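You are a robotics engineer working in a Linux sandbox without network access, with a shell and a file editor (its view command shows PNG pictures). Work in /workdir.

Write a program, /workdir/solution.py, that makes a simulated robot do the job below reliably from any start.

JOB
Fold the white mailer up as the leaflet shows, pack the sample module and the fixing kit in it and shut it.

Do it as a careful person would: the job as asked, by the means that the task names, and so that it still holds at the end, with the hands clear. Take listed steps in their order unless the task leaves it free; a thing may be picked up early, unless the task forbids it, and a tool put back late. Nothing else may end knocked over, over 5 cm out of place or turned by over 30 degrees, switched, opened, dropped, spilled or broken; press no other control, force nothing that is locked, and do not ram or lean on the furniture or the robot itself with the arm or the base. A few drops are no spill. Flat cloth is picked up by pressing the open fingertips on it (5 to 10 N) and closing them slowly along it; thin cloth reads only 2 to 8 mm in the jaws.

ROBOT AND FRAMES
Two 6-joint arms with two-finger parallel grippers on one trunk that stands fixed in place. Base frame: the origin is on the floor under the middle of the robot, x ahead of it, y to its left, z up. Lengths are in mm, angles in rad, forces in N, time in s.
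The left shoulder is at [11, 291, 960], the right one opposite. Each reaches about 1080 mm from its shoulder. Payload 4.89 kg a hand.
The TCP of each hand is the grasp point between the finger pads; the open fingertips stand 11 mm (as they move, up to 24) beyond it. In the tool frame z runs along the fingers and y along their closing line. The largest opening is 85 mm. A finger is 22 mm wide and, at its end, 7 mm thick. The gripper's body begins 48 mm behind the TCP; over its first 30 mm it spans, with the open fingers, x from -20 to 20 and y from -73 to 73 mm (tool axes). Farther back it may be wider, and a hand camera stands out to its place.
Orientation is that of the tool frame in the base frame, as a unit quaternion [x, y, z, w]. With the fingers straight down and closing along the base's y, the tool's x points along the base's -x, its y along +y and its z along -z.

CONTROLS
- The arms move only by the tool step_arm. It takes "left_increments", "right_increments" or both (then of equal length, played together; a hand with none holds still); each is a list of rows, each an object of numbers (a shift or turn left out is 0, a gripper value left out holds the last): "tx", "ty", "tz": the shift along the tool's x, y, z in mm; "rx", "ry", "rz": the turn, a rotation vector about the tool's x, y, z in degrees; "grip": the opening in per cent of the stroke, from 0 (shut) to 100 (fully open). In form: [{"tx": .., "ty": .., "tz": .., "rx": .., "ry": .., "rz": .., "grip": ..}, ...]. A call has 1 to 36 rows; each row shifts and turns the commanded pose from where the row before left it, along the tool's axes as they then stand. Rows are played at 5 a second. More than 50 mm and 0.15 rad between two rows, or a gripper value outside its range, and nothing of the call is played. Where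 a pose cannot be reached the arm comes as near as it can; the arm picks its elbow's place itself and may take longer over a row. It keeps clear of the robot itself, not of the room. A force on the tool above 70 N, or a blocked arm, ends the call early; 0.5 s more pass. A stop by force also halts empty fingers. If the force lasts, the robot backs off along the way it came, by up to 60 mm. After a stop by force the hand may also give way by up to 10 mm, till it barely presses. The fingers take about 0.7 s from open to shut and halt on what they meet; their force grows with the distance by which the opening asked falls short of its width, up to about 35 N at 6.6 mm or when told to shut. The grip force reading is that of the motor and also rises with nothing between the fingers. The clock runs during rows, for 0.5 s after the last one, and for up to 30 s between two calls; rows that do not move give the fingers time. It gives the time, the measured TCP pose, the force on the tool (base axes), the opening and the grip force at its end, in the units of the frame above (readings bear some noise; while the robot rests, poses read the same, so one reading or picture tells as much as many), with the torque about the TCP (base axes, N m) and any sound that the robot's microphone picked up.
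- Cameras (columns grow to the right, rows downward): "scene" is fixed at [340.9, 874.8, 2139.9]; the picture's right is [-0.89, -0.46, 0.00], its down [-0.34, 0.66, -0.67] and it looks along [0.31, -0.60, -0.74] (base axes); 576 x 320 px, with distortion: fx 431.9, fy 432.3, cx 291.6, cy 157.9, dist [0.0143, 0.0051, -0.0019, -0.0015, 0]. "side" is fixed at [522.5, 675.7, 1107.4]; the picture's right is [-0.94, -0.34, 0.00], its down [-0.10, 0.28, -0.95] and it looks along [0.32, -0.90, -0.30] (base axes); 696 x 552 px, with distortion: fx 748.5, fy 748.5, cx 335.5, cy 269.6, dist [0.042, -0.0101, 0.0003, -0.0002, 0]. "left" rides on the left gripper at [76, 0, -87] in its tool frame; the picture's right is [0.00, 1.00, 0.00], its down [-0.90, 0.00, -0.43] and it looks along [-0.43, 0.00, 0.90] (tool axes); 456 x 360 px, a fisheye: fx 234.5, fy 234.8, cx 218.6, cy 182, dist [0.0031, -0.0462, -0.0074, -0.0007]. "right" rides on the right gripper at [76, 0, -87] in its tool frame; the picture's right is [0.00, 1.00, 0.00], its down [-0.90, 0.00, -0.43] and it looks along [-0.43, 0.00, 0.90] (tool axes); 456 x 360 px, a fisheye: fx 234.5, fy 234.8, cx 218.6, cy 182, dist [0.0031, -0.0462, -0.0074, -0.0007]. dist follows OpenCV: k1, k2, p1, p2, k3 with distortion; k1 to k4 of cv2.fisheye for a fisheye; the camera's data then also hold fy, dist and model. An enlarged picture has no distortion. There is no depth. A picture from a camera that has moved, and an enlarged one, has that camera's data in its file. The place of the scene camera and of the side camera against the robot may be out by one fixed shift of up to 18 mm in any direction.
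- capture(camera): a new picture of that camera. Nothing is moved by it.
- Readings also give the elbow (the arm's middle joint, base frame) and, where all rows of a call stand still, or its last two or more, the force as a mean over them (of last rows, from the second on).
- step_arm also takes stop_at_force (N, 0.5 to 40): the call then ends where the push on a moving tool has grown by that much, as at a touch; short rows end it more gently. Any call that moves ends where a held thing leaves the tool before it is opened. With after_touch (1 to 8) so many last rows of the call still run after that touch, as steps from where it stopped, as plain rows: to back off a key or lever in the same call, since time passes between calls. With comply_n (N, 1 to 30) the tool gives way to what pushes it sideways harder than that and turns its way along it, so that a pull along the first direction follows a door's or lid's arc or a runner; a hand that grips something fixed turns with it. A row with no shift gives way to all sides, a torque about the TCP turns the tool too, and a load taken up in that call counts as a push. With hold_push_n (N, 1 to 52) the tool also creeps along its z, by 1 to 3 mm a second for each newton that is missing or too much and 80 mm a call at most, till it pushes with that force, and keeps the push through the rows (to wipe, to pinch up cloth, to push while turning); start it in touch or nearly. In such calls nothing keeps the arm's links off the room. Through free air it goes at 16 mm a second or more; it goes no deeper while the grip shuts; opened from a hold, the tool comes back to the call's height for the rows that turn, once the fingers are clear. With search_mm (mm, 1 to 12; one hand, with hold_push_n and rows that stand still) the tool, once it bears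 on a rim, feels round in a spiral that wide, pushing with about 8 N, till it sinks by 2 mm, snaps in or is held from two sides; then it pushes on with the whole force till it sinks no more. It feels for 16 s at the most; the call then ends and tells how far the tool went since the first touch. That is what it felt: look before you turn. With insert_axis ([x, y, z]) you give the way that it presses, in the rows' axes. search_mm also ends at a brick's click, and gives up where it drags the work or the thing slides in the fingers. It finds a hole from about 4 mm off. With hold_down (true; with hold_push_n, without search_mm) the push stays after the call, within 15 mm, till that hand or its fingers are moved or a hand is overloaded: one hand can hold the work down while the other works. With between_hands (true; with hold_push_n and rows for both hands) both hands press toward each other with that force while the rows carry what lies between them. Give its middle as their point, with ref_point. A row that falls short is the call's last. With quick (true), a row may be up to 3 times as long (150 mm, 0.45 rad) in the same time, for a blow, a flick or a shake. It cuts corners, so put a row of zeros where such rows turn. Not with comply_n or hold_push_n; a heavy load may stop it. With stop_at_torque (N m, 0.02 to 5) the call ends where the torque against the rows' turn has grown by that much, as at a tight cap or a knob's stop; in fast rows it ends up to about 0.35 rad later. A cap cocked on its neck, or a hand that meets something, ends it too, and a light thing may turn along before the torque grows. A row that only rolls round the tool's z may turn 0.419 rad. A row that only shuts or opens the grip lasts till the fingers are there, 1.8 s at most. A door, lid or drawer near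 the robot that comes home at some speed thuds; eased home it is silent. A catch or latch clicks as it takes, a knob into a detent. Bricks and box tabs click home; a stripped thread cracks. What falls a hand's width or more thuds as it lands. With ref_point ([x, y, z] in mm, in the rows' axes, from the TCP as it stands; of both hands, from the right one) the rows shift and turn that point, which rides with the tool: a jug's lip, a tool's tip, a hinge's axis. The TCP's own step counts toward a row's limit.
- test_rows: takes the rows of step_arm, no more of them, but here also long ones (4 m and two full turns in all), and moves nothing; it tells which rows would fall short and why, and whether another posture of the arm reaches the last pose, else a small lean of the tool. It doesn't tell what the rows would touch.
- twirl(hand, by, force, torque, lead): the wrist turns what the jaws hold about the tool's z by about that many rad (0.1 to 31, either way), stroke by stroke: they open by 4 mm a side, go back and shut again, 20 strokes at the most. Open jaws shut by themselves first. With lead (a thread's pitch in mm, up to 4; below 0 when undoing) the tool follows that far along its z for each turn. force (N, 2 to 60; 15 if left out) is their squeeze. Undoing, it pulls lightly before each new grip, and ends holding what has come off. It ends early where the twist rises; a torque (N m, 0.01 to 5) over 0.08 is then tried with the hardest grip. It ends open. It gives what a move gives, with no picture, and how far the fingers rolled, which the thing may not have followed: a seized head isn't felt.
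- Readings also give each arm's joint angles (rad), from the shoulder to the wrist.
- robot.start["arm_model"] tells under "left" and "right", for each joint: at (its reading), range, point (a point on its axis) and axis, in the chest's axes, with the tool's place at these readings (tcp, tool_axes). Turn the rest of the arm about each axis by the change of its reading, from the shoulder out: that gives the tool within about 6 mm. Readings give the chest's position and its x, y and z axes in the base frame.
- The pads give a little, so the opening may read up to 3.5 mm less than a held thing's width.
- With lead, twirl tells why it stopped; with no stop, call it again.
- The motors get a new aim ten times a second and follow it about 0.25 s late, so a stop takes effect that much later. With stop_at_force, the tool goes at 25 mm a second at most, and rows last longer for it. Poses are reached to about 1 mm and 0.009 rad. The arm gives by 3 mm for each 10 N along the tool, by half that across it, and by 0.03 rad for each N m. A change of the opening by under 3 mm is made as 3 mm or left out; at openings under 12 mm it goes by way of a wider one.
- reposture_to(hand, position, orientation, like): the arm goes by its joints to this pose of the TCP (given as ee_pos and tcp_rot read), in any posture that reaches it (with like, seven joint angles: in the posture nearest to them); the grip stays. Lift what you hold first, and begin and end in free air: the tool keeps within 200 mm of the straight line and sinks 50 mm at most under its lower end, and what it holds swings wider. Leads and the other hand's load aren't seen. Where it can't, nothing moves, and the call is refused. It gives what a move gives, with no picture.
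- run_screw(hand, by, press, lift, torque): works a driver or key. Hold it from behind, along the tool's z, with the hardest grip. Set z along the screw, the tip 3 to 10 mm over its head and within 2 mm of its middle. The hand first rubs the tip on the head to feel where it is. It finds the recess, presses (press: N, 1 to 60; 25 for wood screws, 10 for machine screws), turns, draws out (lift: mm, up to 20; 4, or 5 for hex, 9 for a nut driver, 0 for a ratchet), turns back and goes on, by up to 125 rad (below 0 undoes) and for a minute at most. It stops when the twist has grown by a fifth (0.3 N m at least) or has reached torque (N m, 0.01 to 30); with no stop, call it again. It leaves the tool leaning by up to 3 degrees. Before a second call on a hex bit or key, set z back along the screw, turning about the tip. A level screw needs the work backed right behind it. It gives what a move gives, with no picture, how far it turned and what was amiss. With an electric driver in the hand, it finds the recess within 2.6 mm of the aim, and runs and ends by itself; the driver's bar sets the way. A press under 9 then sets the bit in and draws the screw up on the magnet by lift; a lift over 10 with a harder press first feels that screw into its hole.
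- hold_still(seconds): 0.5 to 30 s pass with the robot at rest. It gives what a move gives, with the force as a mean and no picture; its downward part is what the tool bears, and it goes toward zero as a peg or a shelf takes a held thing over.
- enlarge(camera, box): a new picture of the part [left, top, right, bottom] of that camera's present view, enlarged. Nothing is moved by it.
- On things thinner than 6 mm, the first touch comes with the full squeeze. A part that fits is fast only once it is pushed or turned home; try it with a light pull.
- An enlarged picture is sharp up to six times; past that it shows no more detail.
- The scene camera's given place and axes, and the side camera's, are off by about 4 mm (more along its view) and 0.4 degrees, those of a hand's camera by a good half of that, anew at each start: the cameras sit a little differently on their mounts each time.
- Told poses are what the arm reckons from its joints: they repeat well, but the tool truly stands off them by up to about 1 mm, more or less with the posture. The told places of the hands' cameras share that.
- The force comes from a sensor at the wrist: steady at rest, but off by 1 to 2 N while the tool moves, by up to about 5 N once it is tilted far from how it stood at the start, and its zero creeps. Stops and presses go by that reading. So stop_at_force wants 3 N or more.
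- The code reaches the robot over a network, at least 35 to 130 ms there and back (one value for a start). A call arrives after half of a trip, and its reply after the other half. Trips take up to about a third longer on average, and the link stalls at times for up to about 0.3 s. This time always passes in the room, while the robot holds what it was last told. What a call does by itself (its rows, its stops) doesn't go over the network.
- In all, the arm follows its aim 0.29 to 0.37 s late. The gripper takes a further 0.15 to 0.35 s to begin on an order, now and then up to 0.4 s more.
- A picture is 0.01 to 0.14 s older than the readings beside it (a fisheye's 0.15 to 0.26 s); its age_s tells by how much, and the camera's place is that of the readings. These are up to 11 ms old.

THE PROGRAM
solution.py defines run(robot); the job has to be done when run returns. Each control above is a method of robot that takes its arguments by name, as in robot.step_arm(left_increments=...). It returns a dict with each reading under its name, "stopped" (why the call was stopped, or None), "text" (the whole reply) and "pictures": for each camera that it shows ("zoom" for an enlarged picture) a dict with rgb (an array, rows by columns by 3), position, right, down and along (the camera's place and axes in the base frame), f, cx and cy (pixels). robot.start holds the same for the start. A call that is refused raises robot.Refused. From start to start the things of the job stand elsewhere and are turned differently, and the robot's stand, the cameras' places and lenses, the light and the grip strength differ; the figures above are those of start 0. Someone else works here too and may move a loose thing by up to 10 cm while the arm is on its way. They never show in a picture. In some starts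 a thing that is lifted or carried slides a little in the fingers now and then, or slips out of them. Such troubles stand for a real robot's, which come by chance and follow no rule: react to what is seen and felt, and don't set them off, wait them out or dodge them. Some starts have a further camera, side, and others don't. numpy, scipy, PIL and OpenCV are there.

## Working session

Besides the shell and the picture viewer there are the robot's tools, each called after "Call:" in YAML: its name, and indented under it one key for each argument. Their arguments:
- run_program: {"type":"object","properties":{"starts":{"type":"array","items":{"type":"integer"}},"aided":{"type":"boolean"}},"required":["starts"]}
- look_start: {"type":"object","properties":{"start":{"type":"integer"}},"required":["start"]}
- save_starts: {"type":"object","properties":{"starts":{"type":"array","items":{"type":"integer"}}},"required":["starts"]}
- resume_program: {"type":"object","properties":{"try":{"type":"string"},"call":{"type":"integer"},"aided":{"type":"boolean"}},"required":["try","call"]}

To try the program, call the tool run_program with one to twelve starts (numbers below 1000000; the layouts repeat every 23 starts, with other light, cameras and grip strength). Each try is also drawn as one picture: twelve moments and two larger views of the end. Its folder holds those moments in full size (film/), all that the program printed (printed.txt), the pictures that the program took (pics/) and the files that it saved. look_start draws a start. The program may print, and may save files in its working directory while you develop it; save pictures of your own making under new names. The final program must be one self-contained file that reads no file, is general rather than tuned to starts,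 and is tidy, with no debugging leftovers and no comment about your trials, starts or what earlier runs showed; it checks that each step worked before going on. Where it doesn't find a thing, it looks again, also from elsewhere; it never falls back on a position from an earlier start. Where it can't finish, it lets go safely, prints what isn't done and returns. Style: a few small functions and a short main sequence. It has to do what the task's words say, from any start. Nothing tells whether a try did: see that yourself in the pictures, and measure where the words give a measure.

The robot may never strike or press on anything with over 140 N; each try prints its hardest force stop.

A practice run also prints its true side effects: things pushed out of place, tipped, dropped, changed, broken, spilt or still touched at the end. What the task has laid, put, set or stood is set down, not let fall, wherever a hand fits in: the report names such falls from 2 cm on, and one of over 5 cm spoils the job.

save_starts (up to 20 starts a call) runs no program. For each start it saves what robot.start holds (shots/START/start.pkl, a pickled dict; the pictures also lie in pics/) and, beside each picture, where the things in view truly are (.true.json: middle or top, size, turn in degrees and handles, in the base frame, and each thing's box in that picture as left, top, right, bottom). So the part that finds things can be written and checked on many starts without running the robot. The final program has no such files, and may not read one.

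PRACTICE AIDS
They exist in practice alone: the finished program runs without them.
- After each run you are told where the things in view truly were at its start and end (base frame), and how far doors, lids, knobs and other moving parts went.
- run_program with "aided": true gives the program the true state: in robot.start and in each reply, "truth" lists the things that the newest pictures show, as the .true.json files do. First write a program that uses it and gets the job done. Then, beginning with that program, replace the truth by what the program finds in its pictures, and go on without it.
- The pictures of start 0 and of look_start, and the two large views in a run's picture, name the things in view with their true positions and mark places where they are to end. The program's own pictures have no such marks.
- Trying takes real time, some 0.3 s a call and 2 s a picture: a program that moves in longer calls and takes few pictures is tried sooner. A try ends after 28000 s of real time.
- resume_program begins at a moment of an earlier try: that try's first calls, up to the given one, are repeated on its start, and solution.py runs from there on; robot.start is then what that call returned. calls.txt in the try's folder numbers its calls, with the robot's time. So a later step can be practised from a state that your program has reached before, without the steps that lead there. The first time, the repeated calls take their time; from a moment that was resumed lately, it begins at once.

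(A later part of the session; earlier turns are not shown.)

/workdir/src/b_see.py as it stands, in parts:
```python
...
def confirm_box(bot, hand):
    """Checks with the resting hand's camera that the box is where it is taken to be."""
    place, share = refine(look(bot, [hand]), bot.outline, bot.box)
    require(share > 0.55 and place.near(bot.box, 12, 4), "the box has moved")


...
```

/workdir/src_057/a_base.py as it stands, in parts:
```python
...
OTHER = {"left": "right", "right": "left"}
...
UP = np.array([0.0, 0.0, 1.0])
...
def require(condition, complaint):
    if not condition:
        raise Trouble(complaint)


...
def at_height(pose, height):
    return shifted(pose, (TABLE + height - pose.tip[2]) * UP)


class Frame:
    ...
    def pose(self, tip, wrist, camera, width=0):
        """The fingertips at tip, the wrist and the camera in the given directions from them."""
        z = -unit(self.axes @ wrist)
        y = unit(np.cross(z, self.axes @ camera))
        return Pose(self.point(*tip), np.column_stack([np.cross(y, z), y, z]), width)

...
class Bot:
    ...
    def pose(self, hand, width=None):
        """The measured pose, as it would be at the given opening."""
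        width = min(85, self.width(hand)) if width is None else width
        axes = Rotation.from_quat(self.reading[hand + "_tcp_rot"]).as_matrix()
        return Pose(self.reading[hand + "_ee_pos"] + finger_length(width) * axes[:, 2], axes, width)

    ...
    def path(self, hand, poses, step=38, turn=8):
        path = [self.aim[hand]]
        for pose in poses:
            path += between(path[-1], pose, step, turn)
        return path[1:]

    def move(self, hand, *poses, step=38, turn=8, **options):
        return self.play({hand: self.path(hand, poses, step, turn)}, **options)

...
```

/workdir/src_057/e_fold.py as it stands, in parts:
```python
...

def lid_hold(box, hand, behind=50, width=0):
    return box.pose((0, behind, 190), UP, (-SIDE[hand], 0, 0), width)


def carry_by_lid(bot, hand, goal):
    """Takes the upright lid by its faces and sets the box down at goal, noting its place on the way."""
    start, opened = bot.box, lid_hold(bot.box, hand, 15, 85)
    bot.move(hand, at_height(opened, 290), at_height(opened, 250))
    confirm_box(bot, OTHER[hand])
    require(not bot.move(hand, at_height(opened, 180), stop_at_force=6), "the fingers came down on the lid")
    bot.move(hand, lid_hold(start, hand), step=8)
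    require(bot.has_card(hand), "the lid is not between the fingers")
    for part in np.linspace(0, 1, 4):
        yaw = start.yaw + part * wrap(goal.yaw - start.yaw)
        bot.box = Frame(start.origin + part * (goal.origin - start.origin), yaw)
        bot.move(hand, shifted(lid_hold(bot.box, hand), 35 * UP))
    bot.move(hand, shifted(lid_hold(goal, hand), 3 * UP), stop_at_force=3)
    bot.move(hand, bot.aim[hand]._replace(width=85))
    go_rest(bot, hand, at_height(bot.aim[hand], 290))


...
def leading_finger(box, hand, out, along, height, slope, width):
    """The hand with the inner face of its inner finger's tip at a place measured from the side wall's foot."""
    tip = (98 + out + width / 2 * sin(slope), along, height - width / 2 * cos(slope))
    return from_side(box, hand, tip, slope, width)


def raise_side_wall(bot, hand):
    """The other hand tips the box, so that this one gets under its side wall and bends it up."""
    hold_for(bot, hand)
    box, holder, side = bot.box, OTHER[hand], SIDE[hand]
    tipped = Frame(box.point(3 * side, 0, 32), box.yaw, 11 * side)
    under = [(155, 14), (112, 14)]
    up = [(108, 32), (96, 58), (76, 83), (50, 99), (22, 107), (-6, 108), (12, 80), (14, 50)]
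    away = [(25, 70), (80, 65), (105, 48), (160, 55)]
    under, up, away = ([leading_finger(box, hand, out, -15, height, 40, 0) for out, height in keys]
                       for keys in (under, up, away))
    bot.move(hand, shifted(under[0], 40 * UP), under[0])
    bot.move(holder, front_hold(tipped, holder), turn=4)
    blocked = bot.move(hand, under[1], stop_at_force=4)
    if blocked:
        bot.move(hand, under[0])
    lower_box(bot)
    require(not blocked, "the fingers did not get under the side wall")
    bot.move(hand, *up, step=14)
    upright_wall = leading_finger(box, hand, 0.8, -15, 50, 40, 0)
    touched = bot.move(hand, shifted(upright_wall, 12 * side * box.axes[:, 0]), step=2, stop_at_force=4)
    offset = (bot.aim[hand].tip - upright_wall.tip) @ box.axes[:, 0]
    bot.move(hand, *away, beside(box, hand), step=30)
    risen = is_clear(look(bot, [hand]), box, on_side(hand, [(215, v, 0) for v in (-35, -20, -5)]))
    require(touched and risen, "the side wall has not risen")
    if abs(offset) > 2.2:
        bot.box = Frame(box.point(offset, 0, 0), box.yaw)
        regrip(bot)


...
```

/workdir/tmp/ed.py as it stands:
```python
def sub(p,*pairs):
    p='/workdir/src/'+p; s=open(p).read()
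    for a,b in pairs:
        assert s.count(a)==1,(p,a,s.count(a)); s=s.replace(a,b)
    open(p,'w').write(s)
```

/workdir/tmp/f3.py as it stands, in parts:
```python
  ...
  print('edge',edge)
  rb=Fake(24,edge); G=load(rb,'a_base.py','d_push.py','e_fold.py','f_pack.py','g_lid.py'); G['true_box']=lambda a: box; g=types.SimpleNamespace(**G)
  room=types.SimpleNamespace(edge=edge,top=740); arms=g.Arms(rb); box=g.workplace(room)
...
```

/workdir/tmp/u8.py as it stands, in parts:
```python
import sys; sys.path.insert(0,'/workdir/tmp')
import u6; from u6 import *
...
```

Call:
run_program:
  starts: [214,216,220,222]
  aided: true

```text
start 214: the program ran to its end; ended at 693 s after 379 calls; force stops 0; side effects: none; picture: runs/058_start214/film.png
truly, at the start (base frame, mm): white mailer middle [782.0, -325.0, 741.0], turned -90.0 degrees; sample module middle [734.0, 75.0, 752.0], turned -88.0 degrees; white mailer inside top [786.0, -325.0, 743.0], turned -90.0 degrees; fixing kit middle [775.0, -654.0, 749.0], turned -19.0 degrees; white mailer right front ear middle [697.0, -444.0, 741.0], turned to -0.0 degrees (shut 90.0, open 0.0); white mailer front wall middle [696.0, -325.0, 741.0], turned to 0.0 degrees (shut 90.0, open 0.0); white mailer left front ear middle [697.0, -206.0, 741.0], turned to -0.0 degrees (shut 90.0, open 0.0); white mailer left inner wall middle [782.0, -123.0, 741.0], turned to 0.0 degrees (shut 90.0, open 0.0); white mailer right wall top middle [782.0, -492.0, 741.0], turned to 0.0 degrees (shut 90.0, open 0.0); white mailer right inner wall middle [782.0, -527.0, 741.0], turned to 0.0 degrees (shut 90.0, open 0.0); white mailer right outer wall middle [782.0, -456.0, 741.0], turned to -0.0 degrees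 (shut 90.0, open 0.0); white mailer left wall top middle [782.0, -158.0, 741.0], turned to 0.0 degrees (shut 90.0, open 0.0); white mailer left outer wall middle [782.0, -194.0, 741.0], turned to -0.0 degrees (shut 90.0, open 0.0)
truly, at the end (base frame, mm): white mailer middle [718.0, -60.0, 741.0], turned -90.0 degrees; sample module middle [713.0, -65.0, 755.0], turned -90.0 degrees; white mailer inside top [722.0, -60.0, 743.0], turned -90.0 degrees; fixing kit middle [718.0, -60.0, 776.0], turned 89.0 degrees; white mailer right wall top middle [718.0, -156.0, 806.0], turned to 91.8 degrees (shut 90.0, open 0.0); white mailer left wall top middle [718.0, 35.0, 806.0], turned to 92.9 degrees (shut 90.0, open 0.0); white mailer right front ear middle [687.0, -156.0, 773.0], turned to 89.5 degrees (shut 90.0, open 0.0); white mailer left front ear middle [687.0, 35.0, 773.0], turned to 89.5 degrees (shut 90.0, open 0.0); white mailer right outer wall middle [718.0, -159.0, 774.0], turned to 89.6 degrees (shut 90.0, open 0.0); white mailer left outer wall middle [718.0, 38.0, 774.0], turned to 89.6 degrees (shut 90.0, open 0.0); white mailer right lid wing middle [719.0, -148.0, 780.0], turned to 89.1 degrees (shut 90.0, open 0.0); white mailer right inner wall middle [718.0, -152.0, 774.0], turned to 87.6 degrees (shut 90.0, open 0.0); white mailer left lid wing middle [719.0, 27.0, 780.0], turned to 89.1 degrees (shut 90.0, open 0.0); white mailer left inner wall middle [718.0, 31.0, 774.0], turned to 86.4 degrees (shut 90.0, open 0.0); white mailer right back ear middle [747.0, -156.0, 772.0], turned to 89.5 degrees (shut 90.0, open 0.0); white mailer left back ear middle [747.0, 35.0, 772.0], turned to 89.5 degrees (shut 90.0, open 0.0)
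truly, parts that move: white mailer right front ear turns from 90 (shut) to 0 (open) degrees: -0 at the start, -22.2 to 166.4 on the way, 89.5 at the end; white mailer front wall turns from 90 (shut) to 0 (open) degrees: 0 at the start, 0 to 144.5 on the way, 89.2 at the end; white mailer left front ear turns from 90 (shut) to 0 (open) degrees: -0 at the start, -22.2 to 168.9 on the way, 89.5 at the end; white mailer left inner wall turns from 90 (shut) to 0 (open) degrees: 0 at the start, 0 to 107 on the way, 86.4 at the end; white mailer right wall top turns from 90 (shut) to 0 (open) degrees: 0 at the start, 0 to 99.4 on the way, 91.8 at the end; white mailer right inner wall turns from 90 (shut) to 0 (open) degrees: 0 at the start, 0 to 109.1 on the way, 87.6 at the end; white mailer right outer wall turns from 90 (shut) to 0 (open) degrees: -0 at the start, -2.1 to 92.2 on the way, 89.6 at the end; white mailer left wall top turns from 90 (shut) to 0 (open) degrees: 0 at the start, 0 to 99.5 on the way, 92.9 at the end
#195 Trouble with raising the right wall: the fingers did not get under the side wall
#379 END F=89 B=91 L=91 T=88 lo=90 lt=93 li=86 ro=90 rt=92 ri=88 lfe=90 rfe=90 lbe=90 rbe=90 lw=89 rw=89 box(718,-60,741;-90,0) mod(713,-65,755;-90,0) kit(718,-60,776;89,0)

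start 216: the program ran to its end; ended at 724 s after 410 calls; force stops 0; side effects: none; picture: runs/058_start216/film.png
truly, at the start (base frame, mm): white mailer middle [734.0, -257.0, 741.0], turned -104.0 degrees; sample module middle [763.0, 150.0, 752.0], turned -73.0 degrees; white mailer inside top [738.0, -258.0, 743.0], turned -104.0 degrees; fixing kit middle [880.0, -574.0, 749.0], turned -149.0 degrees; white mailer left front ear middle [680.0, -122.0, 741.0], turned to -0.0 degrees (shut 90.0, open 0.0); white mailer left inner wall middle [782.0, -61.0, 741.0], turned to 0.0 degrees (shut 90.0, open 0.0); white mailer left wall top middle [774.0, -95.0, 741.0], turned to 0.0 degrees (shut 90.0, open 0.0); white mailer left outer wall middle [765.0, -130.0, 741.0], turned to -0.0 degrees (shut 90.0, open 0.0); white mailer front wall middle [650.0, -237.0, 741.0], turned to 0.0 degrees (shut 90.0, open 0.0); white mailer left back ear middle [845.0, -162.0, 741.0], turned to 0.0 degrees (shut 90.0, open 0.0)
truly, at the end (base frame, mm): white mailer middle [717.0, -53.0, 741.0], turned -91.0 degrees; sample module middle [712.0, -53.0, 755.0], turned -91.0 degrees; white mailer inside top [721.0, -53.0, 743.0], turned -91.0 degrees; fixing kit middle [716.0, -48.0, 776.0], turned -91.0 degrees; white mailer left wall top middle [718.0, 42.0, 806.0], turned to 92.5 degrees (shut 90.0, open 0.0); white mailer right wall top middle [716.0, -148.0, 806.0], turned to 92.1 degrees (shut 90.0, open 0.0); white mailer left front ear middle [687.0, 43.0, 773.0], turned to 89.5 degrees (shut 90.0, open 0.0); white mailer right front ear middle [685.0, -148.0, 773.0], turned to 89.5 degrees (shut 90.0, open 0.0); white mailer left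 outer wall middle [718.0, 46.0, 774.0], turned to 89.6 degrees (shut 90.0, open 0.0); white mailer left lid wing middle [719.0, 35.0, 780.0], turned to 89.1 degrees (shut 90.0, open 0.0); white mailer left inner wall middle [718.0, 39.0, 774.0], turned to 86.8 degrees (shut 90.0, open 0.0); white mailer right outer wall middle [716.0, -151.0, 774.0], turned to 89.6 degrees (shut 90.0, open 0.0); white mailer right lid wing middle [717.0, -140.0, 780.0], turned to 89.1 degrees (shut 90.0, open 0.0); white mailer right inner wall middle [716.0, -144.0, 774.0], turned to 87.3 degrees (shut 90.0, open 0.0); white mailer left back ear middle [747.0, 42.0, 772.0], turned to 89.5 degrees (shut 90.0, open 0.0); white mailer right back ear middle [745.0, -148.0, 772.0], turned to 89.5 degrees (shut 90.0, open 0.0)
truly, parts that move: white mailer left front ear turns from 90 (shut) to 0 (open) degrees: -0 at the start, -18.5 to 167.2 on the way, 89.5 at the end; white mailer left inner wall turns from 90 (shut) to 0 (open) degrees: 0 at the start, 0 to 109.4 on the way, 86.8 at the end; white mailer left wall top turns from 90 (shut) to 0 (open) degrees: 0 at the start, 0 to 99.4 on the way, 92.5 at the end; white mailer left outer wall turns from 90 (shut) to 0 (open) degrees: -0 at the start, -0 to 91.6 on the way, 89.6 at the end; white mailer front wall turns from 90 (shut) to 0 (open) degrees: 0 at the start, 0 to 143.2 on the way, 89.3 at the end; white mailer left back ear turns from 90 (shut) to 0 (open) degrees: 0 at the start, -77.2 to 166.5 on the way, 89.5 at the end; white mailer right front ear turns from 90 (shut) to 0 (open) degrees: -0 at the start, -18.5 to 169.7 on the way, 89.5 at the end; white mailer right outer wall turns from 90 (shut) to 0 (open) degrees: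 -0 at the start, -2.1 to 90.4 on the way, 89.6 at the end
#216 Trouble with raising the right wall: the fingers did not get under the side wall
#410 END F=89 B=91 L=91 T=88 lo=90 lt=92 li=87 ro=90 rt=92 ri=87 lfe=90 rfe=90 lbe=90 rbe=90 lw=89 rw=89 box(717,-53,741;-91,0) mod(712,-53,755;-91,0) kit(716,-48,776;-91,0)

start 220: the program ran to its end; ended at 208 s after 126 calls; force stops 0; side effects: none; picture: runs/058_start220/film.png
truly, at the start (base frame, mm): white mailer middle [779.0, -307.0, 741.0], turned -9.0 degrees; sample module middle [716.0, 166.0, 752.0], turned 96.0 degrees; white mailer inside top [780.0, -303.0, 743.0], turned -9.0 degrees; fixing kit middle [717.0, -532.0, 749.0], turned -8.0 degrees; white mailer left front ear middle [649.0, -372.0, 741.0], turned to -0.0 degrees (shut 90.0, open 0.0); white mailer left lid wing middle [697.0, -120.0, 741.0], turned to 0.0 degrees (shut 90.0, open 0.0); white mailer left inner wall middle [580.0, -275.0, 741.0], turned to -0.0 degrees (shut 90.0, open 0.0); white mailer left wall top middle [615.0, -281.0, 741.0], turned to -0.0 degrees (shut 90.0, open 0.0); white mailer left outer wall middle [650.0, -286.0, 741.0], turned to -0.0 degrees (shut 90.0, open 0.0); white mailer left back ear middle [675.0, -204.0, 741.0], turned to 0.0 degrees (shut 90.0, open 0.0); white mailer tuck flap middle [819.0, -57.0, 741.0], turned to -0.0 degrees (shut 90.0, open 0.0); white mailer front wall middle [766.0, -392.0, 741.0], turned to 0.0 degrees (shut 90.0, open 0.0); white mailer lid middle [806.0, -137.0, 741.0], turned to -0.0 degrees (shut 90.0, open 0.0); white mailer back wall middle [793.0, -221.0, 741.0], turned to -0.0 degrees (shut 90.0, open 0.0)
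truly, at the end (base frame, mm): white mailer middle [685.0, -163.0, 741.0], turned 41.0 degrees; sample module middle [794.0, 282.0, 752.0], turned -180.0 degrees; white mailer inside top [682.0, -160.0, 743.0], turned 41.0 degrees; fixing kit middle [793.0, -625.0, 749.0], turned 0.0 degrees; white mailer left lid wing middle [591.0, -224.0, 850.0], turned to 0.0 degrees (shut 90.0, open 0.0); white mailer tuck flap middle [703.0, -183.0, 920.0], turned to 0.8 degrees (shut 90.0, open 0.0); white mailer left inner wall middle [533.0, -296.0, 741.0], turned to -0.1 degrees (shut 90.0, open 0.0); white mailer left wall top middle [560.0, -273.0, 742.0], turned to -0.0 degrees (shut 90.0, open 0.0); white mailer left back ear middle [558.0, -191.0, 775.0], turned to -37.4 degrees (shut 90.0, open 0.0); white mailer left front ear middle [652.0, -305.0, 742.0], turned to 0.1 degrees (shut 90.0, open 0.0); white mailer lid middle [675.0, -151.0, 850.0], turned to 21.4 degrees (shut 90.0, open 0.0); white mailer left outer wall middle [587.0, -250.0, 742.0], turned to 0.0 degrees (shut 90.0, open 0.0); white mailer back wall middle [653.0, -127.0, 774.0], turned to 99.8 degrees (shut 90.0, open 0.0); white mailer front wall middle [742.0, -228.0, 742.0], turned to 0.9 degrees (shut 90.0, open 0.0); white mailer right lid wing middle [758.0, -78.0, 850.0], turned to 0.0 degrees (shut 90.0, open 0.0)
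truly, parts that move: white mailer left front ear turns from 90 (shut) to 0 (open) degrees: -0 at the start, -0 to 0.1 on the way, 0.1 at the end; white mailer left lid wing turns from 90 (shut) to 0 (open) degrees: 0 at the start, 0 to 0 on the way, 0 at the end; white mailer left inner wall turns from 90 (shut) to 0 (open) degrees: -0 at the start, -0.1 to -0 on the way, -0.1 at the end; white mailer left wall top turns from 90 (shut) to 0 (open) degrees: -0 at the start, -0 to -0 on the way, -0 at the end; white mailer left outer wall turns from 90 (shut) to 0 (open) degrees: -0 at the start, -0 to 0.6 on the way, 0 at the end; white mailer left back ear turns from 90 (shut) to 0 (open) degrees: 0 at the start, -72.3 to 0 on the way, -37.4 at the end; white mailer tuck flap turns from 90 (shut) to 0 (open) degrees: -0 at the start, -2.6 to 0.8 on the way, 0.8 at the end; white mailer front wall turns from 90 (shut) to 0 (open) degrees: 0 at the start, 0 to 1.3 on the way, 0.9 at the end
#98 Trouble with raising the front wall: the lid is not between the fingers
#110 Trouble with raising the front wall: the lid is not between the fingers
#122 Trouble with raising the front wall: the lid is not between the fingers
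#126 GAVE UP at raising the front wall

start 222: the program ran to its end; ended at 708 s after 399 calls; force stops 0; side effects: none; picture: runs/058_start222/film.png
truly, at the start (base frame, mm): white mailer middle [694.0, -191.0, 741.0], turned -94.0 degrees; sample module middle [867.0, 91.0, 752.0], turned -136.0 degrees; white mailer inside top [698.0, -191.0, 743.0], turned -94.0 degrees; fixing kit middle [787.0, -460.0, 749.0], turned 34.0 degrees; white mailer right front ear middle [602.0, -304.0, 741.0], turned to -0.0 degrees (shut 90.0, open 0.0); white mailer right wall top middle [683.0, -358.0, 741.0], turned to 0.0 degrees (shut 90.0, open 0.0); white mailer right outer wall middle [686.0, -322.0, 741.0], turned to -0.0 degrees (shut 90.0, open 0.0); white mailer right inner wall middle [681.0, -393.0, 741.0], turned to 0.0 degrees (shut 90.0, open 0.0); white mailer front wall middle [608.0, -185.0, 741.0], turned to -0.0 degrees (shut 90.0, open 0.0); white mailer left front ear middle [617.0, -67.0, 741.0], turned to -0.0 degrees (shut 90.0, open 0.0); white mailer left inner wall middle [708.0, 11.0, 741.0], turned to 0.0 degrees (shut 90.0, open 0.0); white mailer left wall top middle [706.0, -25.0, 741.0], turned to 0.0 degrees (shut 90.0, open 0.0); white mailer right back ear middle [771.0, -315.0, 741.0], turned to 0.0 degrees (shut 90.0, open 0.0); white mailer left outer wall middle [703.0, -60.0, 741.0], turned to -0.0 degrees (shut 90.0, open 0.0); white mailer back wall middle [781.0, -197.0, 741.0], turned to -0.0 degrees (shut 90.0, open 0.0); white mailer left back ear middle [787.0, -78.0, 741.0], turned to 0.0 degrees (shut 90.0, open 0.0)
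truly, at the end (base frame, mm): white mailer middle [714.0, -62.0, 741.0], turned -89.0 degrees; sample module middle [711.0, -62.0, 755.0], turned 92.0 degrees; white mailer inside top [718.0, -61.0, 743.0], turned -89.0 degrees; fixing kit middle [715.0, -61.0, 776.0], turned 92.0 degrees; white mailer left wall top middle [712.0, 34.0, 806.0], turned to 91.0 degrees (shut 90.0, open 0.0); white mailer right wall top middle [716.0, -157.0, 806.0], turned to 93.4 degrees (shut 90.0, open 0.0); white mailer right front ear middle [685.0, -157.0, 773.0], turned to 89.5 degrees (shut 90.0, open 0.0); white mailer left front ear middle [681.0, 33.0, 773.0], turned to 89.5 degrees (shut 90.0, open 0.0); white mailer left outer wall middle [711.0, 37.0, 774.0], turned to 89.6 degrees (shut 90.0, open 0.0); white mailer right outer wall middle [716.0, -160.0, 774.0], turned to 89.6 degrees (shut 90.0, open 0.0); white mailer right lid wing middle [716.0, -149.0, 781.0], turned to 89.3 degrees (shut 90.0, open 0.0); white mailer left lid wing middle [713.0, 26.0, 781.0], turned to 89.1 degrees (shut 90.0, open 0.0); white mailer left inner wall middle [712.0, 30.0, 774.0], turned to 88.4 degrees (shut 90.0, open 0.0); white mailer right inner wall middle [716.0, -153.0, 774.0], turned to 86.0 degrees (shut 90.0, open 0.0); white mailer left back ear middle [741.0, 34.0, 772.0], turned to 89.5 degrees (shut 90.0, open 0.0); white mailer right back ear middle [745.0, -156.0, 772.0], turned to 89.5 degrees (shut 90.0, open 0.0)
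truly, parts that move: white mailer right front ear turns from 90 (shut) to 0 (open) degrees: -0 at the start, -12.6 to 168.2 on the way, 89.5 at the end; white mailer right wall top turns from 90 (shut) to 0 (open) degrees: 0 at the start, 0 to 99.5 on the way, 93.4 at the end; white mailer right outer wall turns from 90 (shut) to 0 (open) degrees: -0 at the start, -2.2 to 92 on the way, 89.6 at the end; white mailer right inner wall turns from 90 (shut) to 0 (open) degrees: 0 at the start, 0 to 109.2 on the way, 86 at the end; white mailer front wall turns from 90 (shut) to 0 (open) degrees: -0 at the start, -0 to 141 on the way, 89.2 at the end; white mailer left front ear turns from 90 (shut) to 0 (open) degrees: -0 at the start, -12.6 to 169.9 on the way, 89.5 at the end; white mailer left inner wall turns from 90 (shut) to 0 (open) degrees: 0 at the start, 0 to 100 on the way, 88.4 at the end; white mailer left wall top turns from 90 (shut) to 0 (open) degrees: 0 at the start, 0 to 99.5 on the way, 91 at the end
#399 END F=89 B=91 L=91 T=89 lo=90 lt=91 li=88 ro=90 rt=93 ri=86 lfe=90 rfe=90 lbe=90 rbe=90 lw=89 rw=89 box(714,-62,741;-89,0) mod(711,-62,755;92,0) kit(715,-61,776;92,0)
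```

```bash
cd /workdir; cat seg.sh; grep -n "" runs/058_start220/log.txt | sed -n '/STEP raising the back/,$p' | grep -v "FIT.*share=0.[4-6]" | cut -c1-200 | grep -v " pic \(left\|right\) *$" | head -90
```

```text
#!/bin/bash
# seg.sh run 'from' 'to' [n]
awk -v a="STEP $2" -v b="STEP $3" 'index($0,a)==1{p=1} index($0,b)==1{p=0} p' /workdir/runs/$1/log.txt | sed -E 's/ \{.*//; s/ [0-9]+s / /; s/ +/ /g; s/_side_wall//' | grep -v "pic " | head -${4:-60} | cut -c1-170
56:STEP raising the back wall {"call": 53, "edge": 594.0, "ends": [-790.0, 420.0], "errors": [[-1.54, -0.3, -0.05, -0.02, -0.49, 0.34, 0.68], [-0.3, 1.78, 0.22, -0.05, -0.97, -0.05, 0.49]], "holder": 
57:   BOXERR uv [-0.6 -0.9] 0.1
60:   FIT FLAT n=2 (780,-306;-9) share=0.92 err 0.7,0.7,-0.2
61:#57 73s push_along:537 r F=0,0,0 w=0.0 z=30   
63:   FIT FLAT n=1 (780,-307;-9) share=0.87 err 0.8,0.5,-0.2
64:#60 76s push_along:539 r F=0,0,0 w=0.0 z=8   
65:#61 78s push_along:541 r F=0,0,1 w=0.0 z=-1  STOP stopped in row 8 (right hand): the force on the tool changed 
66:#62 79s push_along:544 r F=-1,0,4 w=0.0 z=-1   
67:#63 82s push_along:547 r F=-1,-4,3 w=0.0 z=-1 box(773,-284,742;-3,0)  
68:#64 85s push_along:547 r F=0,-6,6 w=0.0 z=-1 box(760,-249,742;6,0)  
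69:#65 88s push_along:547 r F=1,-6,6 w=0.0 z=-1 box(741,-216,742;15,0)  
70:#66 92s push_along:547 r F=2,-7,8 w=0.0 z=-1 box(719,-187,742;25,0)  
71:#67 95s push_along:547 r F=4,-5,6 w=0.0 z=-1 box(692,-164,742;35,0)  
72:#68 97s push_along:547 r F=3,-5,6 w=0.0 z=-1 box(679,-156,742;41,0)  
73:#69 98s push_along:550 r F=0,0,0 w=0.0 z=6 box(677,-155,742;42,0)  
74:#70 102s push_along:551 r F=0,0,0 w=0.0 z=291   
77:   FIT FLAT n=2 (679,-154;41) share=1.00 err 1.7,1.2,-0.6
78:#74 108s hold_down:573 r F=1,2,1 w=0.0 z=14   
79:#75 111s hold_down:574 r F=-4,2,19 w=0.0 z=9   
81:   FIT FLAT n=1 (679,-155;42) share=0.94 err 2.3,0.2,-0.5
82:#78 115s scoop:602 l F=0,1,2 w=0.0 z=-20   
83:#79 118s scoop:603 l F=0,1,0 w=0.0 z=-20   
84:#80 124s raise_back_wall:622 l F=-3,1,4 w=0.0 z=91 B=115 L=23 T=-3  
85:#81 129s let_up:580 r F=0,0,-1 w=0.0 z=283 L=25 T=-1 box(679,-157,742;41,0)  
86:#82 132s raise_back_wall:625 l F=-8,9,18 w=0.0 z=37 B=142 L=20 lbe=-8 rbe=-8 box(684,-161,741;41,0)  
87:#83 135s raise_back_wall:626  B=146 lbe=-23 rbe=-23  
88:#84 136s raise_back_wall:625 l F=-12,12,29 w=0.0 z=29 B=151 lbe=-31 rbe=-31  
89:#85 142s raise_back_wall:626  B=161 lbe=-72 rbe=-72  
90:#86 146s raise_back_wall:627 l F=0,0,1 w=0.0 z=47 B=100 lbe=-37 rbe=-37 box(685,-163,741;41,0)  
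91:#87 150s raise_back_wall:628 l F=0,0,0 w=0.0 z=290   
94:   FIT BACK_UP n=2 (687,-163;41) share=0.86 err 1.5,0.4,-0.0
95:   CLEAR [37.6 51.7 65.9]
96:STEP raising the front wall {"call": 90, "edge": 594.0, "ends": [-790.0, 420.0], "errors": [[-1.54, -0.3, -0.05, -0.02, -0.49, 0.34, 0.68], [-0.3, 1.78, 0.22, -0.05, -0.97, -0.05, 0.49]], "holder":
97:   BOXERR uv [-1.4  0.7] 0.0
100:   FIT BACK_UP n=2 (686,-163;41) share=0.85 err 1.3,0.4,-0.0
101:#94 156s carry_by_lid:640 l F=0,0,0 w=85.2 z=249   
103:   FIT BACK_UP n=1 (686,-163;41) share=0.79 err 1.2,0.2,0.1
104:#97 161s carry_by_lid:642 l F=0,0,0 w=85.2 z=180 L=24 T=1  
105:#98 163s carry_by_lid:643 l F=0,0,-1 w=0.0 z=190 L=21  
106:PRINT Trouble with raising the front wall: the lid is not between the fingers
107:#99 164s withdraw:226 l F=0,0,-1 w=0.0 z=195   
108:#100 166s withdraw:227 l F=0,0,0 w=0.0 z=270   
109:#101 168s withdraw:228 l F=0,0,0 w=0.0 z=289   
110:#102 170s withdraw:228 r F=0,0,0 w=0.0 z=290   
113:   FIT BACK_UP n=2 (687,-163;41) share=0.83 err 1.6,0.2,0.0
114:   FIT BACK_UP n=2 (687,-163;41) share=0.83 err 1.6,0.2,0.0
115:   FIT BACK_UP n=2 (687,-163;41) share=0.83 err 1.6,0.2,0.0
116:   FIT BACK_UP n=2 (687,-163;41) share=0.83 err 1.6,0.2,0.0
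117:   FIT BACK_UP n=2 (687,-163;41) share=0.83 err 1.6,0.2,0.0
118:   FIT BACK_UP n=2 (687,-163;41) share=0.83 err 1.6,0.2,0.0
119:   FIT BACK_UP n=2 (687,-163;41) share=0.83 err 1.6,0.2,0.0
120:   FIT BACK_UP n=2 (687,-163;41) share=0.83 err 1.6,0.2,0.0
121:#106 175s carry_by_lid:640 l F=0,0,0 w=85.2 z=249   
123:   FIT BACK_UP n=1 (687,-163;41) share=0.74 err 1.6,0.4,0.0
124:#109 180s carry_by_lid:642 l F=0,0,0 w=85.2 z=179 B=102  
125:#110 182s carry_by_lid:643 l F=0,0,0 w=0.0 z=189 B=100  
126:PRINT Trouble with raising the front wall: the lid is not between the fingers
127:#111 183s withdraw:226 l F=0,1,0 w=0.0 z=194   
128:#112 184s withdraw:227 l F=0,1,0 w=0.0 z=270   
129:#113 187s withdraw:228 l F=0,0,-1 w=0.0 z=289   
130:#114 188s withdraw:228 r F=0,0,0 w=0.0 z=290   
133:   FIT BACK_UP n=2 (686,-163;41) share=0.83 err 1.3,0.2,0.1
134:   FIT BACK_UP n=2 (686,-163;41) share=0.83 err 1.3,0.2,0.1
135:   FIT BACK_UP n=2 (686,-163;41) share=0.83 err 1.3,0.2,0.1
136:   FIT BACK_UP n=2 (686,-163;41) share=0.83 err 1.3,0.2,0.1
137:   FIT BACK_UP n=2 (686,-163;41) share=0.83 err 1.3,0.2,0.1
138:   FIT BACK_UP n=2 (686,-163;41) share=0.83 err 1.3,0.2,0.1
139:   FIT BACK_UP n=2 (686,-163;41) share=0.83 err 1.3,0.2,0.1
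140:   FIT BACK_UP n=2 (686,-163;41) share=0.83 err 1.3,0.2,0.1
141:#118 194s carry_by_lid:640 l F=0,0,0 w=85.2 z=249   
143:   FIT BACK_UP n=1 (687,-163;41) share=0.74 err 1.5,0.4,0.1
144:#121 199s carry_by_lid:642 l F=0,0,0 w=85.2 z=179 B=102  
145:#122 201s carry_by_lid:643 l F=1,0,-1 w=0.0 z=189 B=100  
146:PRINT Trouble with raising the front wall: the lid is not between the fingers
147:#123 202s withdraw:226 l F=0,0,-1 w=0.0 z=194   
148:#124 204s withdraw:227 l F=1,0,-1 w=0.0 z=269   
149:#125 206s withdraw:228 l F=0,0,0 w=0.0 z=288   
150:#126 207s withdraw:228 r F=0,0,0 w=0.0 z=290   
151:PRINT GAVE UP at raising the front wall
```

```bash
cd /workdir; for n in 214 216; do sed -n '/STEP raising the left wall/,/STEP standing/p' runs/058_start$n/log.txt | cut -c1-170 | grep -v " pic "; echo; done
```

```text
STEP raising the left wall {"call": 173, "edge": 592.0, "ends": [-890.0, 330.0], "errors": [[-0.01, -0.13, -0.68, -0.69, -1.23, 0.18, 0.61], [2.69, 0.7, -1.18, 0.03, 0.17
   BOXERR uv [ 2. -1.] 0.0
#174 320s hold_for:759 r F=0,1,0 w=2.8 z=14   
#175 321s hold_for:765 l F=1,0,0 w=0.0 z=169   
#176 323s raise_side_wall:837 l F=1,0,0 w=0.0 z=13   
#177 325s raise_side_wall:838 r F=0,0,-1 w=2.8 z=37 F=71 ro=5 rt=2 ri=2 box(706,-66,770;-90,11)  
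#178 327s raise_side_wall:839 l F=1,0,0 w=0.0 z=13   
#179 329s lower_box:717 r F=0,0,0 w=2.8 z=14 F=75 lo=12 lt=6 li=6 ro=1 box(706,-63,742;-90,0)  
#180 334s raise_side_wall:844 l F=1,1,0 w=0.0 z=48 lo=78 lt=1 li=1  
#181 337s raise_side_wall:846 l F=1,2,-1 w=0.0 z=48 lo=91 lfe=93 lbe=94 STOP stopped in row 10 (left hand): the force on the tool changed 
#182 340s raise_side_wall:848 l F=1,0,-1 w=0.0 z=170 lfe=87 lbe=86  
   CLEAR [74.2 71.3 71.2]
STEP raising the right wall {"call": 184, "edge": 592.0, "ends": [-890.0, 330.0], "errors": [[-0.01, -0.13, -0.68, -0.69, -1.23, 0.18, 0.61], [2.69, 0.7, -1.18, 0.03, 0.1
   BOXERR uv [ 3. -1.] 0.0
#185 345s take_front_wall:709 l F=0,0,1 w=60.1 z=74 lo=45  
#186 348s take_front_wall:710 l F=0,1,1 w=60.1 z=22   
#187 350s take_front_wall:711 l F=-1,1,1 w=2.8 z=15   
#188 351s let_go:732 r F=0,1,0 w=44.0 z=17   
#189 355s let_go:733 r F=1,-1,-2 w=0.0 z=209   
#190 356s hold_for:765 r F=1,-1,-2 w=0.0 z=170   
#191 358s raise_side_wall:837 r F=1,-1,-2 w=0.0 z=14   
#192 360s raise_side_wall:838 l F=1,0,-1 w=2.8 z=38 F=67 box(706,-61,768;-90,14)  
#193 362s raise_side_wall:839 r F=2,-1,-2 w=0.0 z=14  STOP stopped in row 2 (right hand): the force on the tool changed 
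#194 363s raise_side_wall:841 r F=2,-1,-3 w=0.0 z=13   
#195 365s lower_box:717 l F=0,0,1 w=2.8 z=15 F=75 B=79 box(706,-63,742;-90,0)  
PRINT Trouble with raising the right wall: the fingers did not get under the side wall
#196 366s withdraw:226 r F=1,-1,-2 w=0.0 z=18   
#197 368s withdraw:227 r F=1,-1,-3 w=0.0 z=270   
#198 370s withdraw:228 r F=0,0,-1 w=0.0 z=289   
#199 371s hold_for:759 l F=0,1,1 w=2.8 z=15   
#200 373s hold_for:765 r F=1,-1,-1 w=0.0 z=169 L=-17  
#201 375s raise_side_wall:837 r F=1,-1,-2 w=0.0 z=13   
#202 376s raise_side_wall:838 l F=1,0,0 w=2.8 z=38 F=68 box(706,-61,767;-90,13)  
#203 379s raise_side_wall:839 r F=1,-4,-2 w=0.0 z=14   
#204 381s lower_box:717 l F=0,1,2 w=2.8 z=15 F=75 ro=13 rt=7 ri=7 box(707,-63,742;-90,0)  
#205 386s raise_side_wall:844 r F=1,-2,-2 w=0.0 z=49 ro=82 rt=1 ri=1 rfe=87  
#206 388s raise_side_wall:846 r F=1,-2,-2 w=0.0 z=50 ro=92 rfe=98 rbe=102 box(707,-61,742;-90,0) STOP stopped in row 8 (right hand): the force on the tool changed 
#207 391s raise_side_wall:848 r F=1,-1,-2 w=0.0 z=171 rfe=85 rbe=89  
   CLEAR [70.5 68.6 70. ]
#210 394s regrip:723 l F=1,0,0 w=20.1 z=17   
#211 395s regrip:724 l F=1,0,0 w=20.1 z=18   
#212 396s regrip:725 l F=1,0,0 w=2.8 z=15   
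STEP standing the back wall upright {"call": 212, "edge": 592.0, "ends": [-890.0, 330.0], "errors": [[-0.01, -0.13, -0.68, -0.69, -1.23, 0.18, 0.61], [2.69, 0.7, -1.18, 0

STEP raising the left wall {"call": 194, "edge": 590.0, "ends": [-840.0, 380.0], "errors": [[0.11, -0.12, 0.69, 0.33, 1.34, 0.09, 0.6], [-0.46, -1.54, -0.97, 0.07, -0.01,
   BOXERR uv [ 1. -0.] 0.0
#195 344s hold_for:759 r F=-1,-1,-1 w=2.8 z=14   
#196 345s hold_for:765 l F=-1,0,0 w=0.0 z=169   
#197 347s raise_side_wall:837 l F=0,0,0 w=0.0 z=14   
#198 348s raise_side_wall:838 r F=-1,-1,-1 w=2.8 z=37 F=71 ro=6 rt=3 ri=2 box(705,-65,770;-90,11)  
#199 351s raise_side_wall:839 l F=-1,1,0 w=0.0 z=13   
#200 352s lower_box:717 r F=0,-2,0 w=2.8 z=14 F=75 lo=12 lt=6 li=6 ro=1 rt=1 box(706,-62,742;-90,0)  
#201 358s raise_side_wall:844 l F=-1,1,1 w=0.0 z=49 lo=78 lt=1 li=1  
#202 360s raise_side_wall:846 l F=0,1,0 w=0.0 z=49 lo=92 lfe=96 lbe=97 STOP stopped in row 10 (left hand): the force on the tool changed 
#203 364s raise_side_wall:848 l F=0,0,-1 w=0.0 z=170 lfe=85 lbe=85  
   CLEAR [78.8 76.3 75.5]
STEP raising the right wall {"call": 205, "edge": 590.0, "ends": [-840.0, 380.0], "errors": [[0.11, -0.12, 0.69, 0.33, 1.34, 0.09, 0.6], [-0.46, -1.54, -0.97, 0.07, -0.01
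   BOXERR uv [ 2. -0.] 0.0
#206 369s take_front_wall:709 l F=0,0,1 w=60.3 z=74 lo=45  
#207 372s take_front_wall:710 l F=0,0,1 w=60.3 z=21   
#208 373s take_front_wall:711 l F=0,0,2 w=2.8 z=15   
#209 375s let_go:732 r F=0,-1,0 w=44.0 z=18 B=78  
#210 379s let_go:733 r F=-1,-2,0 w=0.0 z=211   
#211 380s hold_for:765 r F=-1,-2,0 w=0.0 z=170   
#212 382s raise_side_wall:837 r F=-2,-2,0 w=0.0 z=14   
#213 383s raise_side_wall:838 l F=0,0,0 w=2.8 z=38 F=68 box(704,-60,767;-90,13)  
#214 386s raise_side_wall:839 r F=-2,-3,0 w=0.0 z=14  STOP stopped in row 2 (right hand): the force on the tool changed 
#215 386s raise_side_wall:841 r F=-2,-2,0 w=0.0 z=14   
#216 388s lower_box:717 l F=0,2,3 w=2.8 z=15 F=75 B=79 box(704,-62,742;-90,0)  
PRINT Trouble with raising the right wall: the fingers did not get under the side wall
#217 389s withdraw:226 r F=-2,-2,0 w=0.0 z=19   
#218 391s withdraw:227 r F=-2,-2,0 w=0.0 z=270   
#219 393s withdraw:228 r F=0,0,0 w=0.0 z=290   
#220 394s hold_for:759 l F=1,1,1 w=2.8 z=16   
#221 396s hold_for:765 r F=-1,-2,0 w=0.0 z=170   
#222 398s raise_side_wall:837 r F=-2,-2,1 w=0.0 z=14   
#223 400s raise_side_wall:838 l F=0,1,1 w=2.8 z=39 F=67 box(704,-60,767;-90,13)  
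#224 402s raise_side_wall:839 r F=-2,-5,1 w=0.0 z=15   
#225 404s lower_box:717 l F=1,1,1 w=2.8 z=16 F=75 ro=12 rt=7 ri=7 box(704,-61,742;-90,1) STOP stopped in row 3 (left hand): the force on the tool changed  
#226 405s regrip:723 l F=-1,0,0 w=20.0 z=18 ro=1 rt=1 ri=1 box(705,-55,753;-90,7)  
#227 406s regrip:724 l F=0,0,1 w=20.0 z=18   
#228 408s regrip:725 l F=-1,0,2 w=2.8 z=15 ro=3 box(702,-56,751;-92,6)  
#229 413s raise_side_wall:844 r F=-2,-3,1 w=0.0 z=51 ro=65  
#230 416s raise_side_wall:846 r F=-1,-4,0 w=0.0 z=51 ro=90 rfe=90 rbe=90 STOP stopped in row 13 (right hand): the force on the tool change 
#231 419s raise_side_wall:848 r F=-2,-2,0 w=0.0 z=169 ro=43 rfe=87 rbe=88  
   CLEAR [86.6 90.1 79.2]
#234 422s regrip:723 l F=0,0,0 w=20.0 z=17 box(703,-56,741;-91,0)  
#235 423s regrip:724 l F=0,0,0 w=20.0 z=17   
#236 424s regrip:725 l F=0,0,0 w=2.8 z=14 box(705,-55,742;-90,0)  
STEP standing the back wall upright {"call": 236, "edge": 590.0, "ends": [-840.0, 380.0], "errors": [[0.11, -0.12, 0.69, 0.33, 1.34, 0.09, 0.6], [-0.46, -1.54, -0.97, 0.0
```

```bash
cd /workdir; for d in runs/046_start* runs/058_start*; do echo "$d: $(sed -n '/STEP raising the back wall/,/STEP setting/p' $d/log.txt | grep -E "raise_back_wall:|let_up|carry_by_lid" | grep -oE " (B|L|T)=-?[0-9]+|;-?[0-9]+,|carry_by_lid:[0-9]+" | sed 's/carry_by_lid:[0-9]*/ c/' | tr -d '\n' | cut -c1-150)"; done; grep -n "lid" model.py | head
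```

```text
runs/046_start100:  B=122 L=8 B=142 L=3;166, B=146 B=151 B=161 B=97;166, c c c B=87;166, c B=79;166, c;-168, c;-141, c;-115, c B=87;-115, c B=88;-115, c
runs/046_start49:  B=121 L=10 B=140 L=5;28, B=143 B=148 B=159 B=94;28, c c c B=86;28, c B=78;28, c;-3, c;-34, c;-65, c B=85;-65, c B=87;-65, c
runs/046_start59:  B=121 L=14 L=12 B=141 L=9;42, B=144 B=148 B=160 B=96;42, c c c B=82 L=7;42, c B=78;42, c;7, c;-29, c;-65, c B=82;-65, c L=9 T=-2;-65, c
runs/046_start75:  B=122 L=9 B=142 L=4;165, B=148 B=153 B=162 B=98;165, c c c B=87;165, c B=80;165, c;-168, c;-142, c;-115, c B=86;-115, c B=88;-115, c
runs/046_start80:  B=118 L=19 L=16 B=142 L=12;17, B=145 B=150 B=160 B=98;17, c c c B=80 L=9;17, c B=78;17, c;-10, c;-37, c;-65, c;-65, c B=81;-65, c
runs/046_start94:  B=125 L=6 B=143 L=1;164, B=149 B=154 B=162 B=98;163, c c c B=90;164, c B=80;164, c;-169, c;-142, c;-115, c B=89;-115, c B=91;-115, c
runs/046_start96:  B=118 L=15 L=13;166, B=142 L=8;167, B=146 B=150 B=161 B=98;166, c c c B=83 L=6;167, c B=79;167, c;-167, c;-141, c B=77;-115, c B=83;-115, c;-115, c
runs/046_start99:  B=121 L=14 L=12;164, B=142 L=9;166, B=147 B=152 B=162 B=99;166, c c c B=82 L=7;166, c B=79;166, c;-168, c;-141, c;-115, c B=82;-115, c B=84;-115, c
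runs/058_start214:  B=123 L=9 B=143 L=4;163, B=148 B=153 B=162 B=98;163, c c c B=87;163, c B=80;163, c;-170, c;-142, c;-115, c B=86;-115, c B=88;-115, c
runs/058_start216:  B=124 L=6 B=144 L=2;166, B=149 B=155 B=162 B=98;166, c c c B=89 L=1;165, c B=81;165, c;-168, c;-142, c;-115, c B=89;-115, c;-115, c
runs/058_start220:  B=115 L=23 T=-3 L=25 T=-1;41, B=142 L=20;41, B=146 B=151 B=161 B=100;41, c c L=24 T=1 c L=21 c c B=102 c B=100 c c B=102 c B=100
runs/058_start222:  B=123 L=6 B=143 L=1;165, B=148 B=153 B=162 B=98 c c c B=89;165, c B=80;165, c;-168, c;-141, c;-115, c B=89;-115, c;-115, c
```

View /workdir/runs/058_start220/film.png

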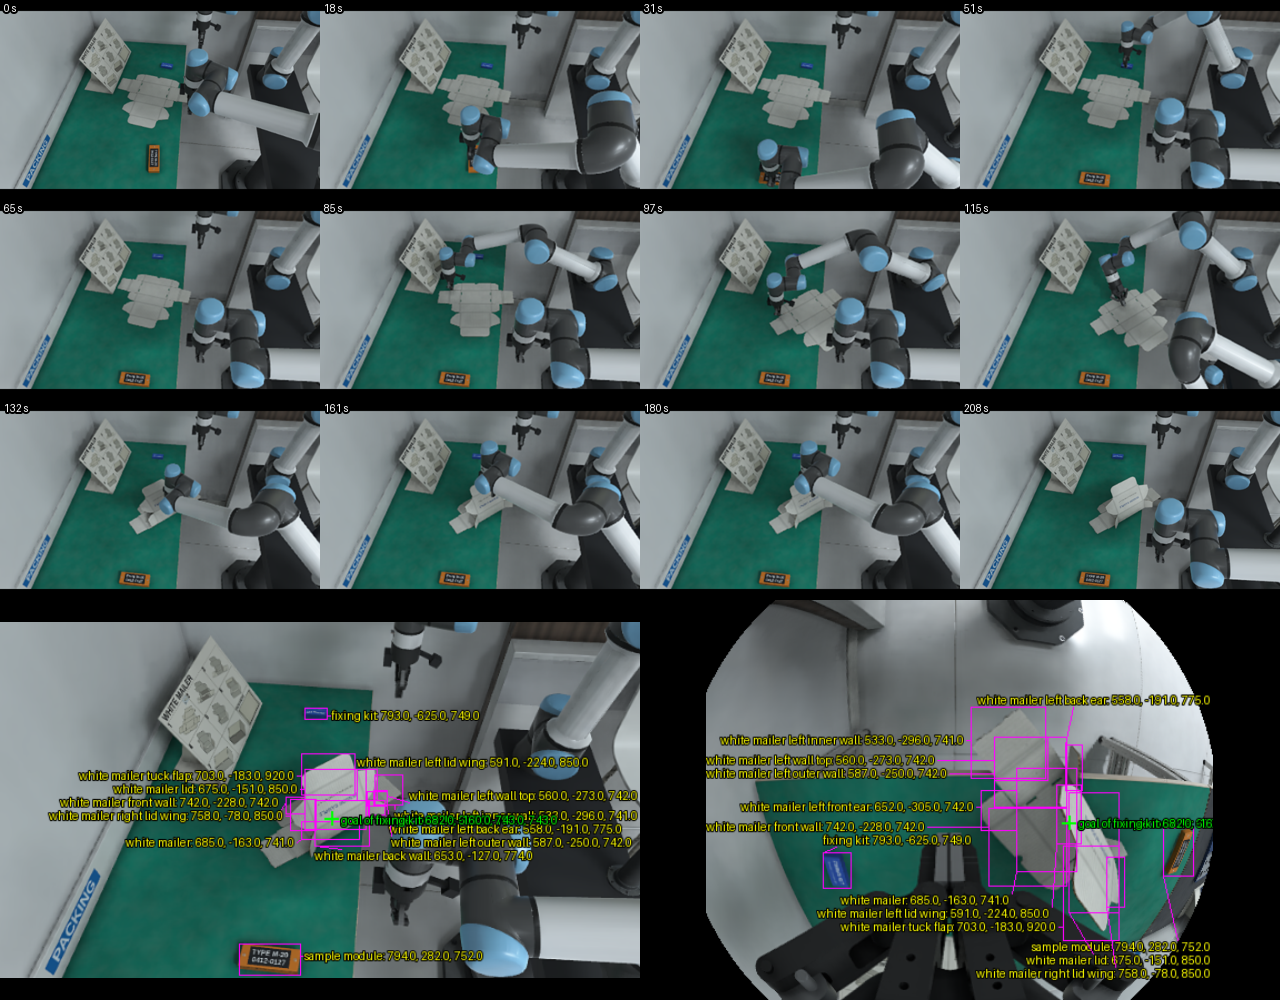

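```bash
cd /workdir; python3 - <<'P'
import sys; sys.path.insert(0,'/workdir/tmp')
from ed import sub
sub('e_fold.py',('''def lid_hold(box, hand, behind=50, width=0):
    return box.pose((0, behind, 190), UP''','''def lid_hold(box, hand, behind=50, height=190, width=0):
    return box.pose((0, behind, height), UP'''),
('''    start, opened = bot.box, lid_hold(bot.box, hand, 15, 85)
    bot.move(hand, at_height(opened, 290), at_height(opened, 250))
    confirm_box(bot, OTHER[hand])
    require(not bot.move(hand, at_height(opened, 180), stop_at_force=6), "the fingers came down on the lid")
''','''    start = bot.box
    way = [lid_hold(start, hand, *place, 85) for place in ((12, 290), (12, 250), (12, 218), (-15, 205), (-15, 180))]
    bot.move(hand, *way[:2])
    confirm_box(bot, OTHER[hand])
    require(not bot.move(hand, *way[2:], stop_at_force=6), "the fingers came down on the lid")
'''),
('Takes the upright lid by its faces and sets the box down at goal, noting its place on the way.','Takes the lid, which may lean forward, by its faces and sets the box down at goal, noting its way.'),
('''    under = [(155, 14), (112, 14)]
''','''    under = [leading_finger(box, hand, out, -15, 14, 32, 0) for out in (155, 112)]
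'''),
('''    under, up, away = ([leading_finger(box, hand, out, -15, height, 40, 0) for out, height in keys]
                       for keys in (under, up, away))
''','''    up, away = ([leading_finger(box, hand, out, -15, height, 40, 0) for out, height in keys] for keys in (up, away))
'''))
P
./mk.sh 4 12 058_start220
```

```text
resume at call 90 raising the front wall
```

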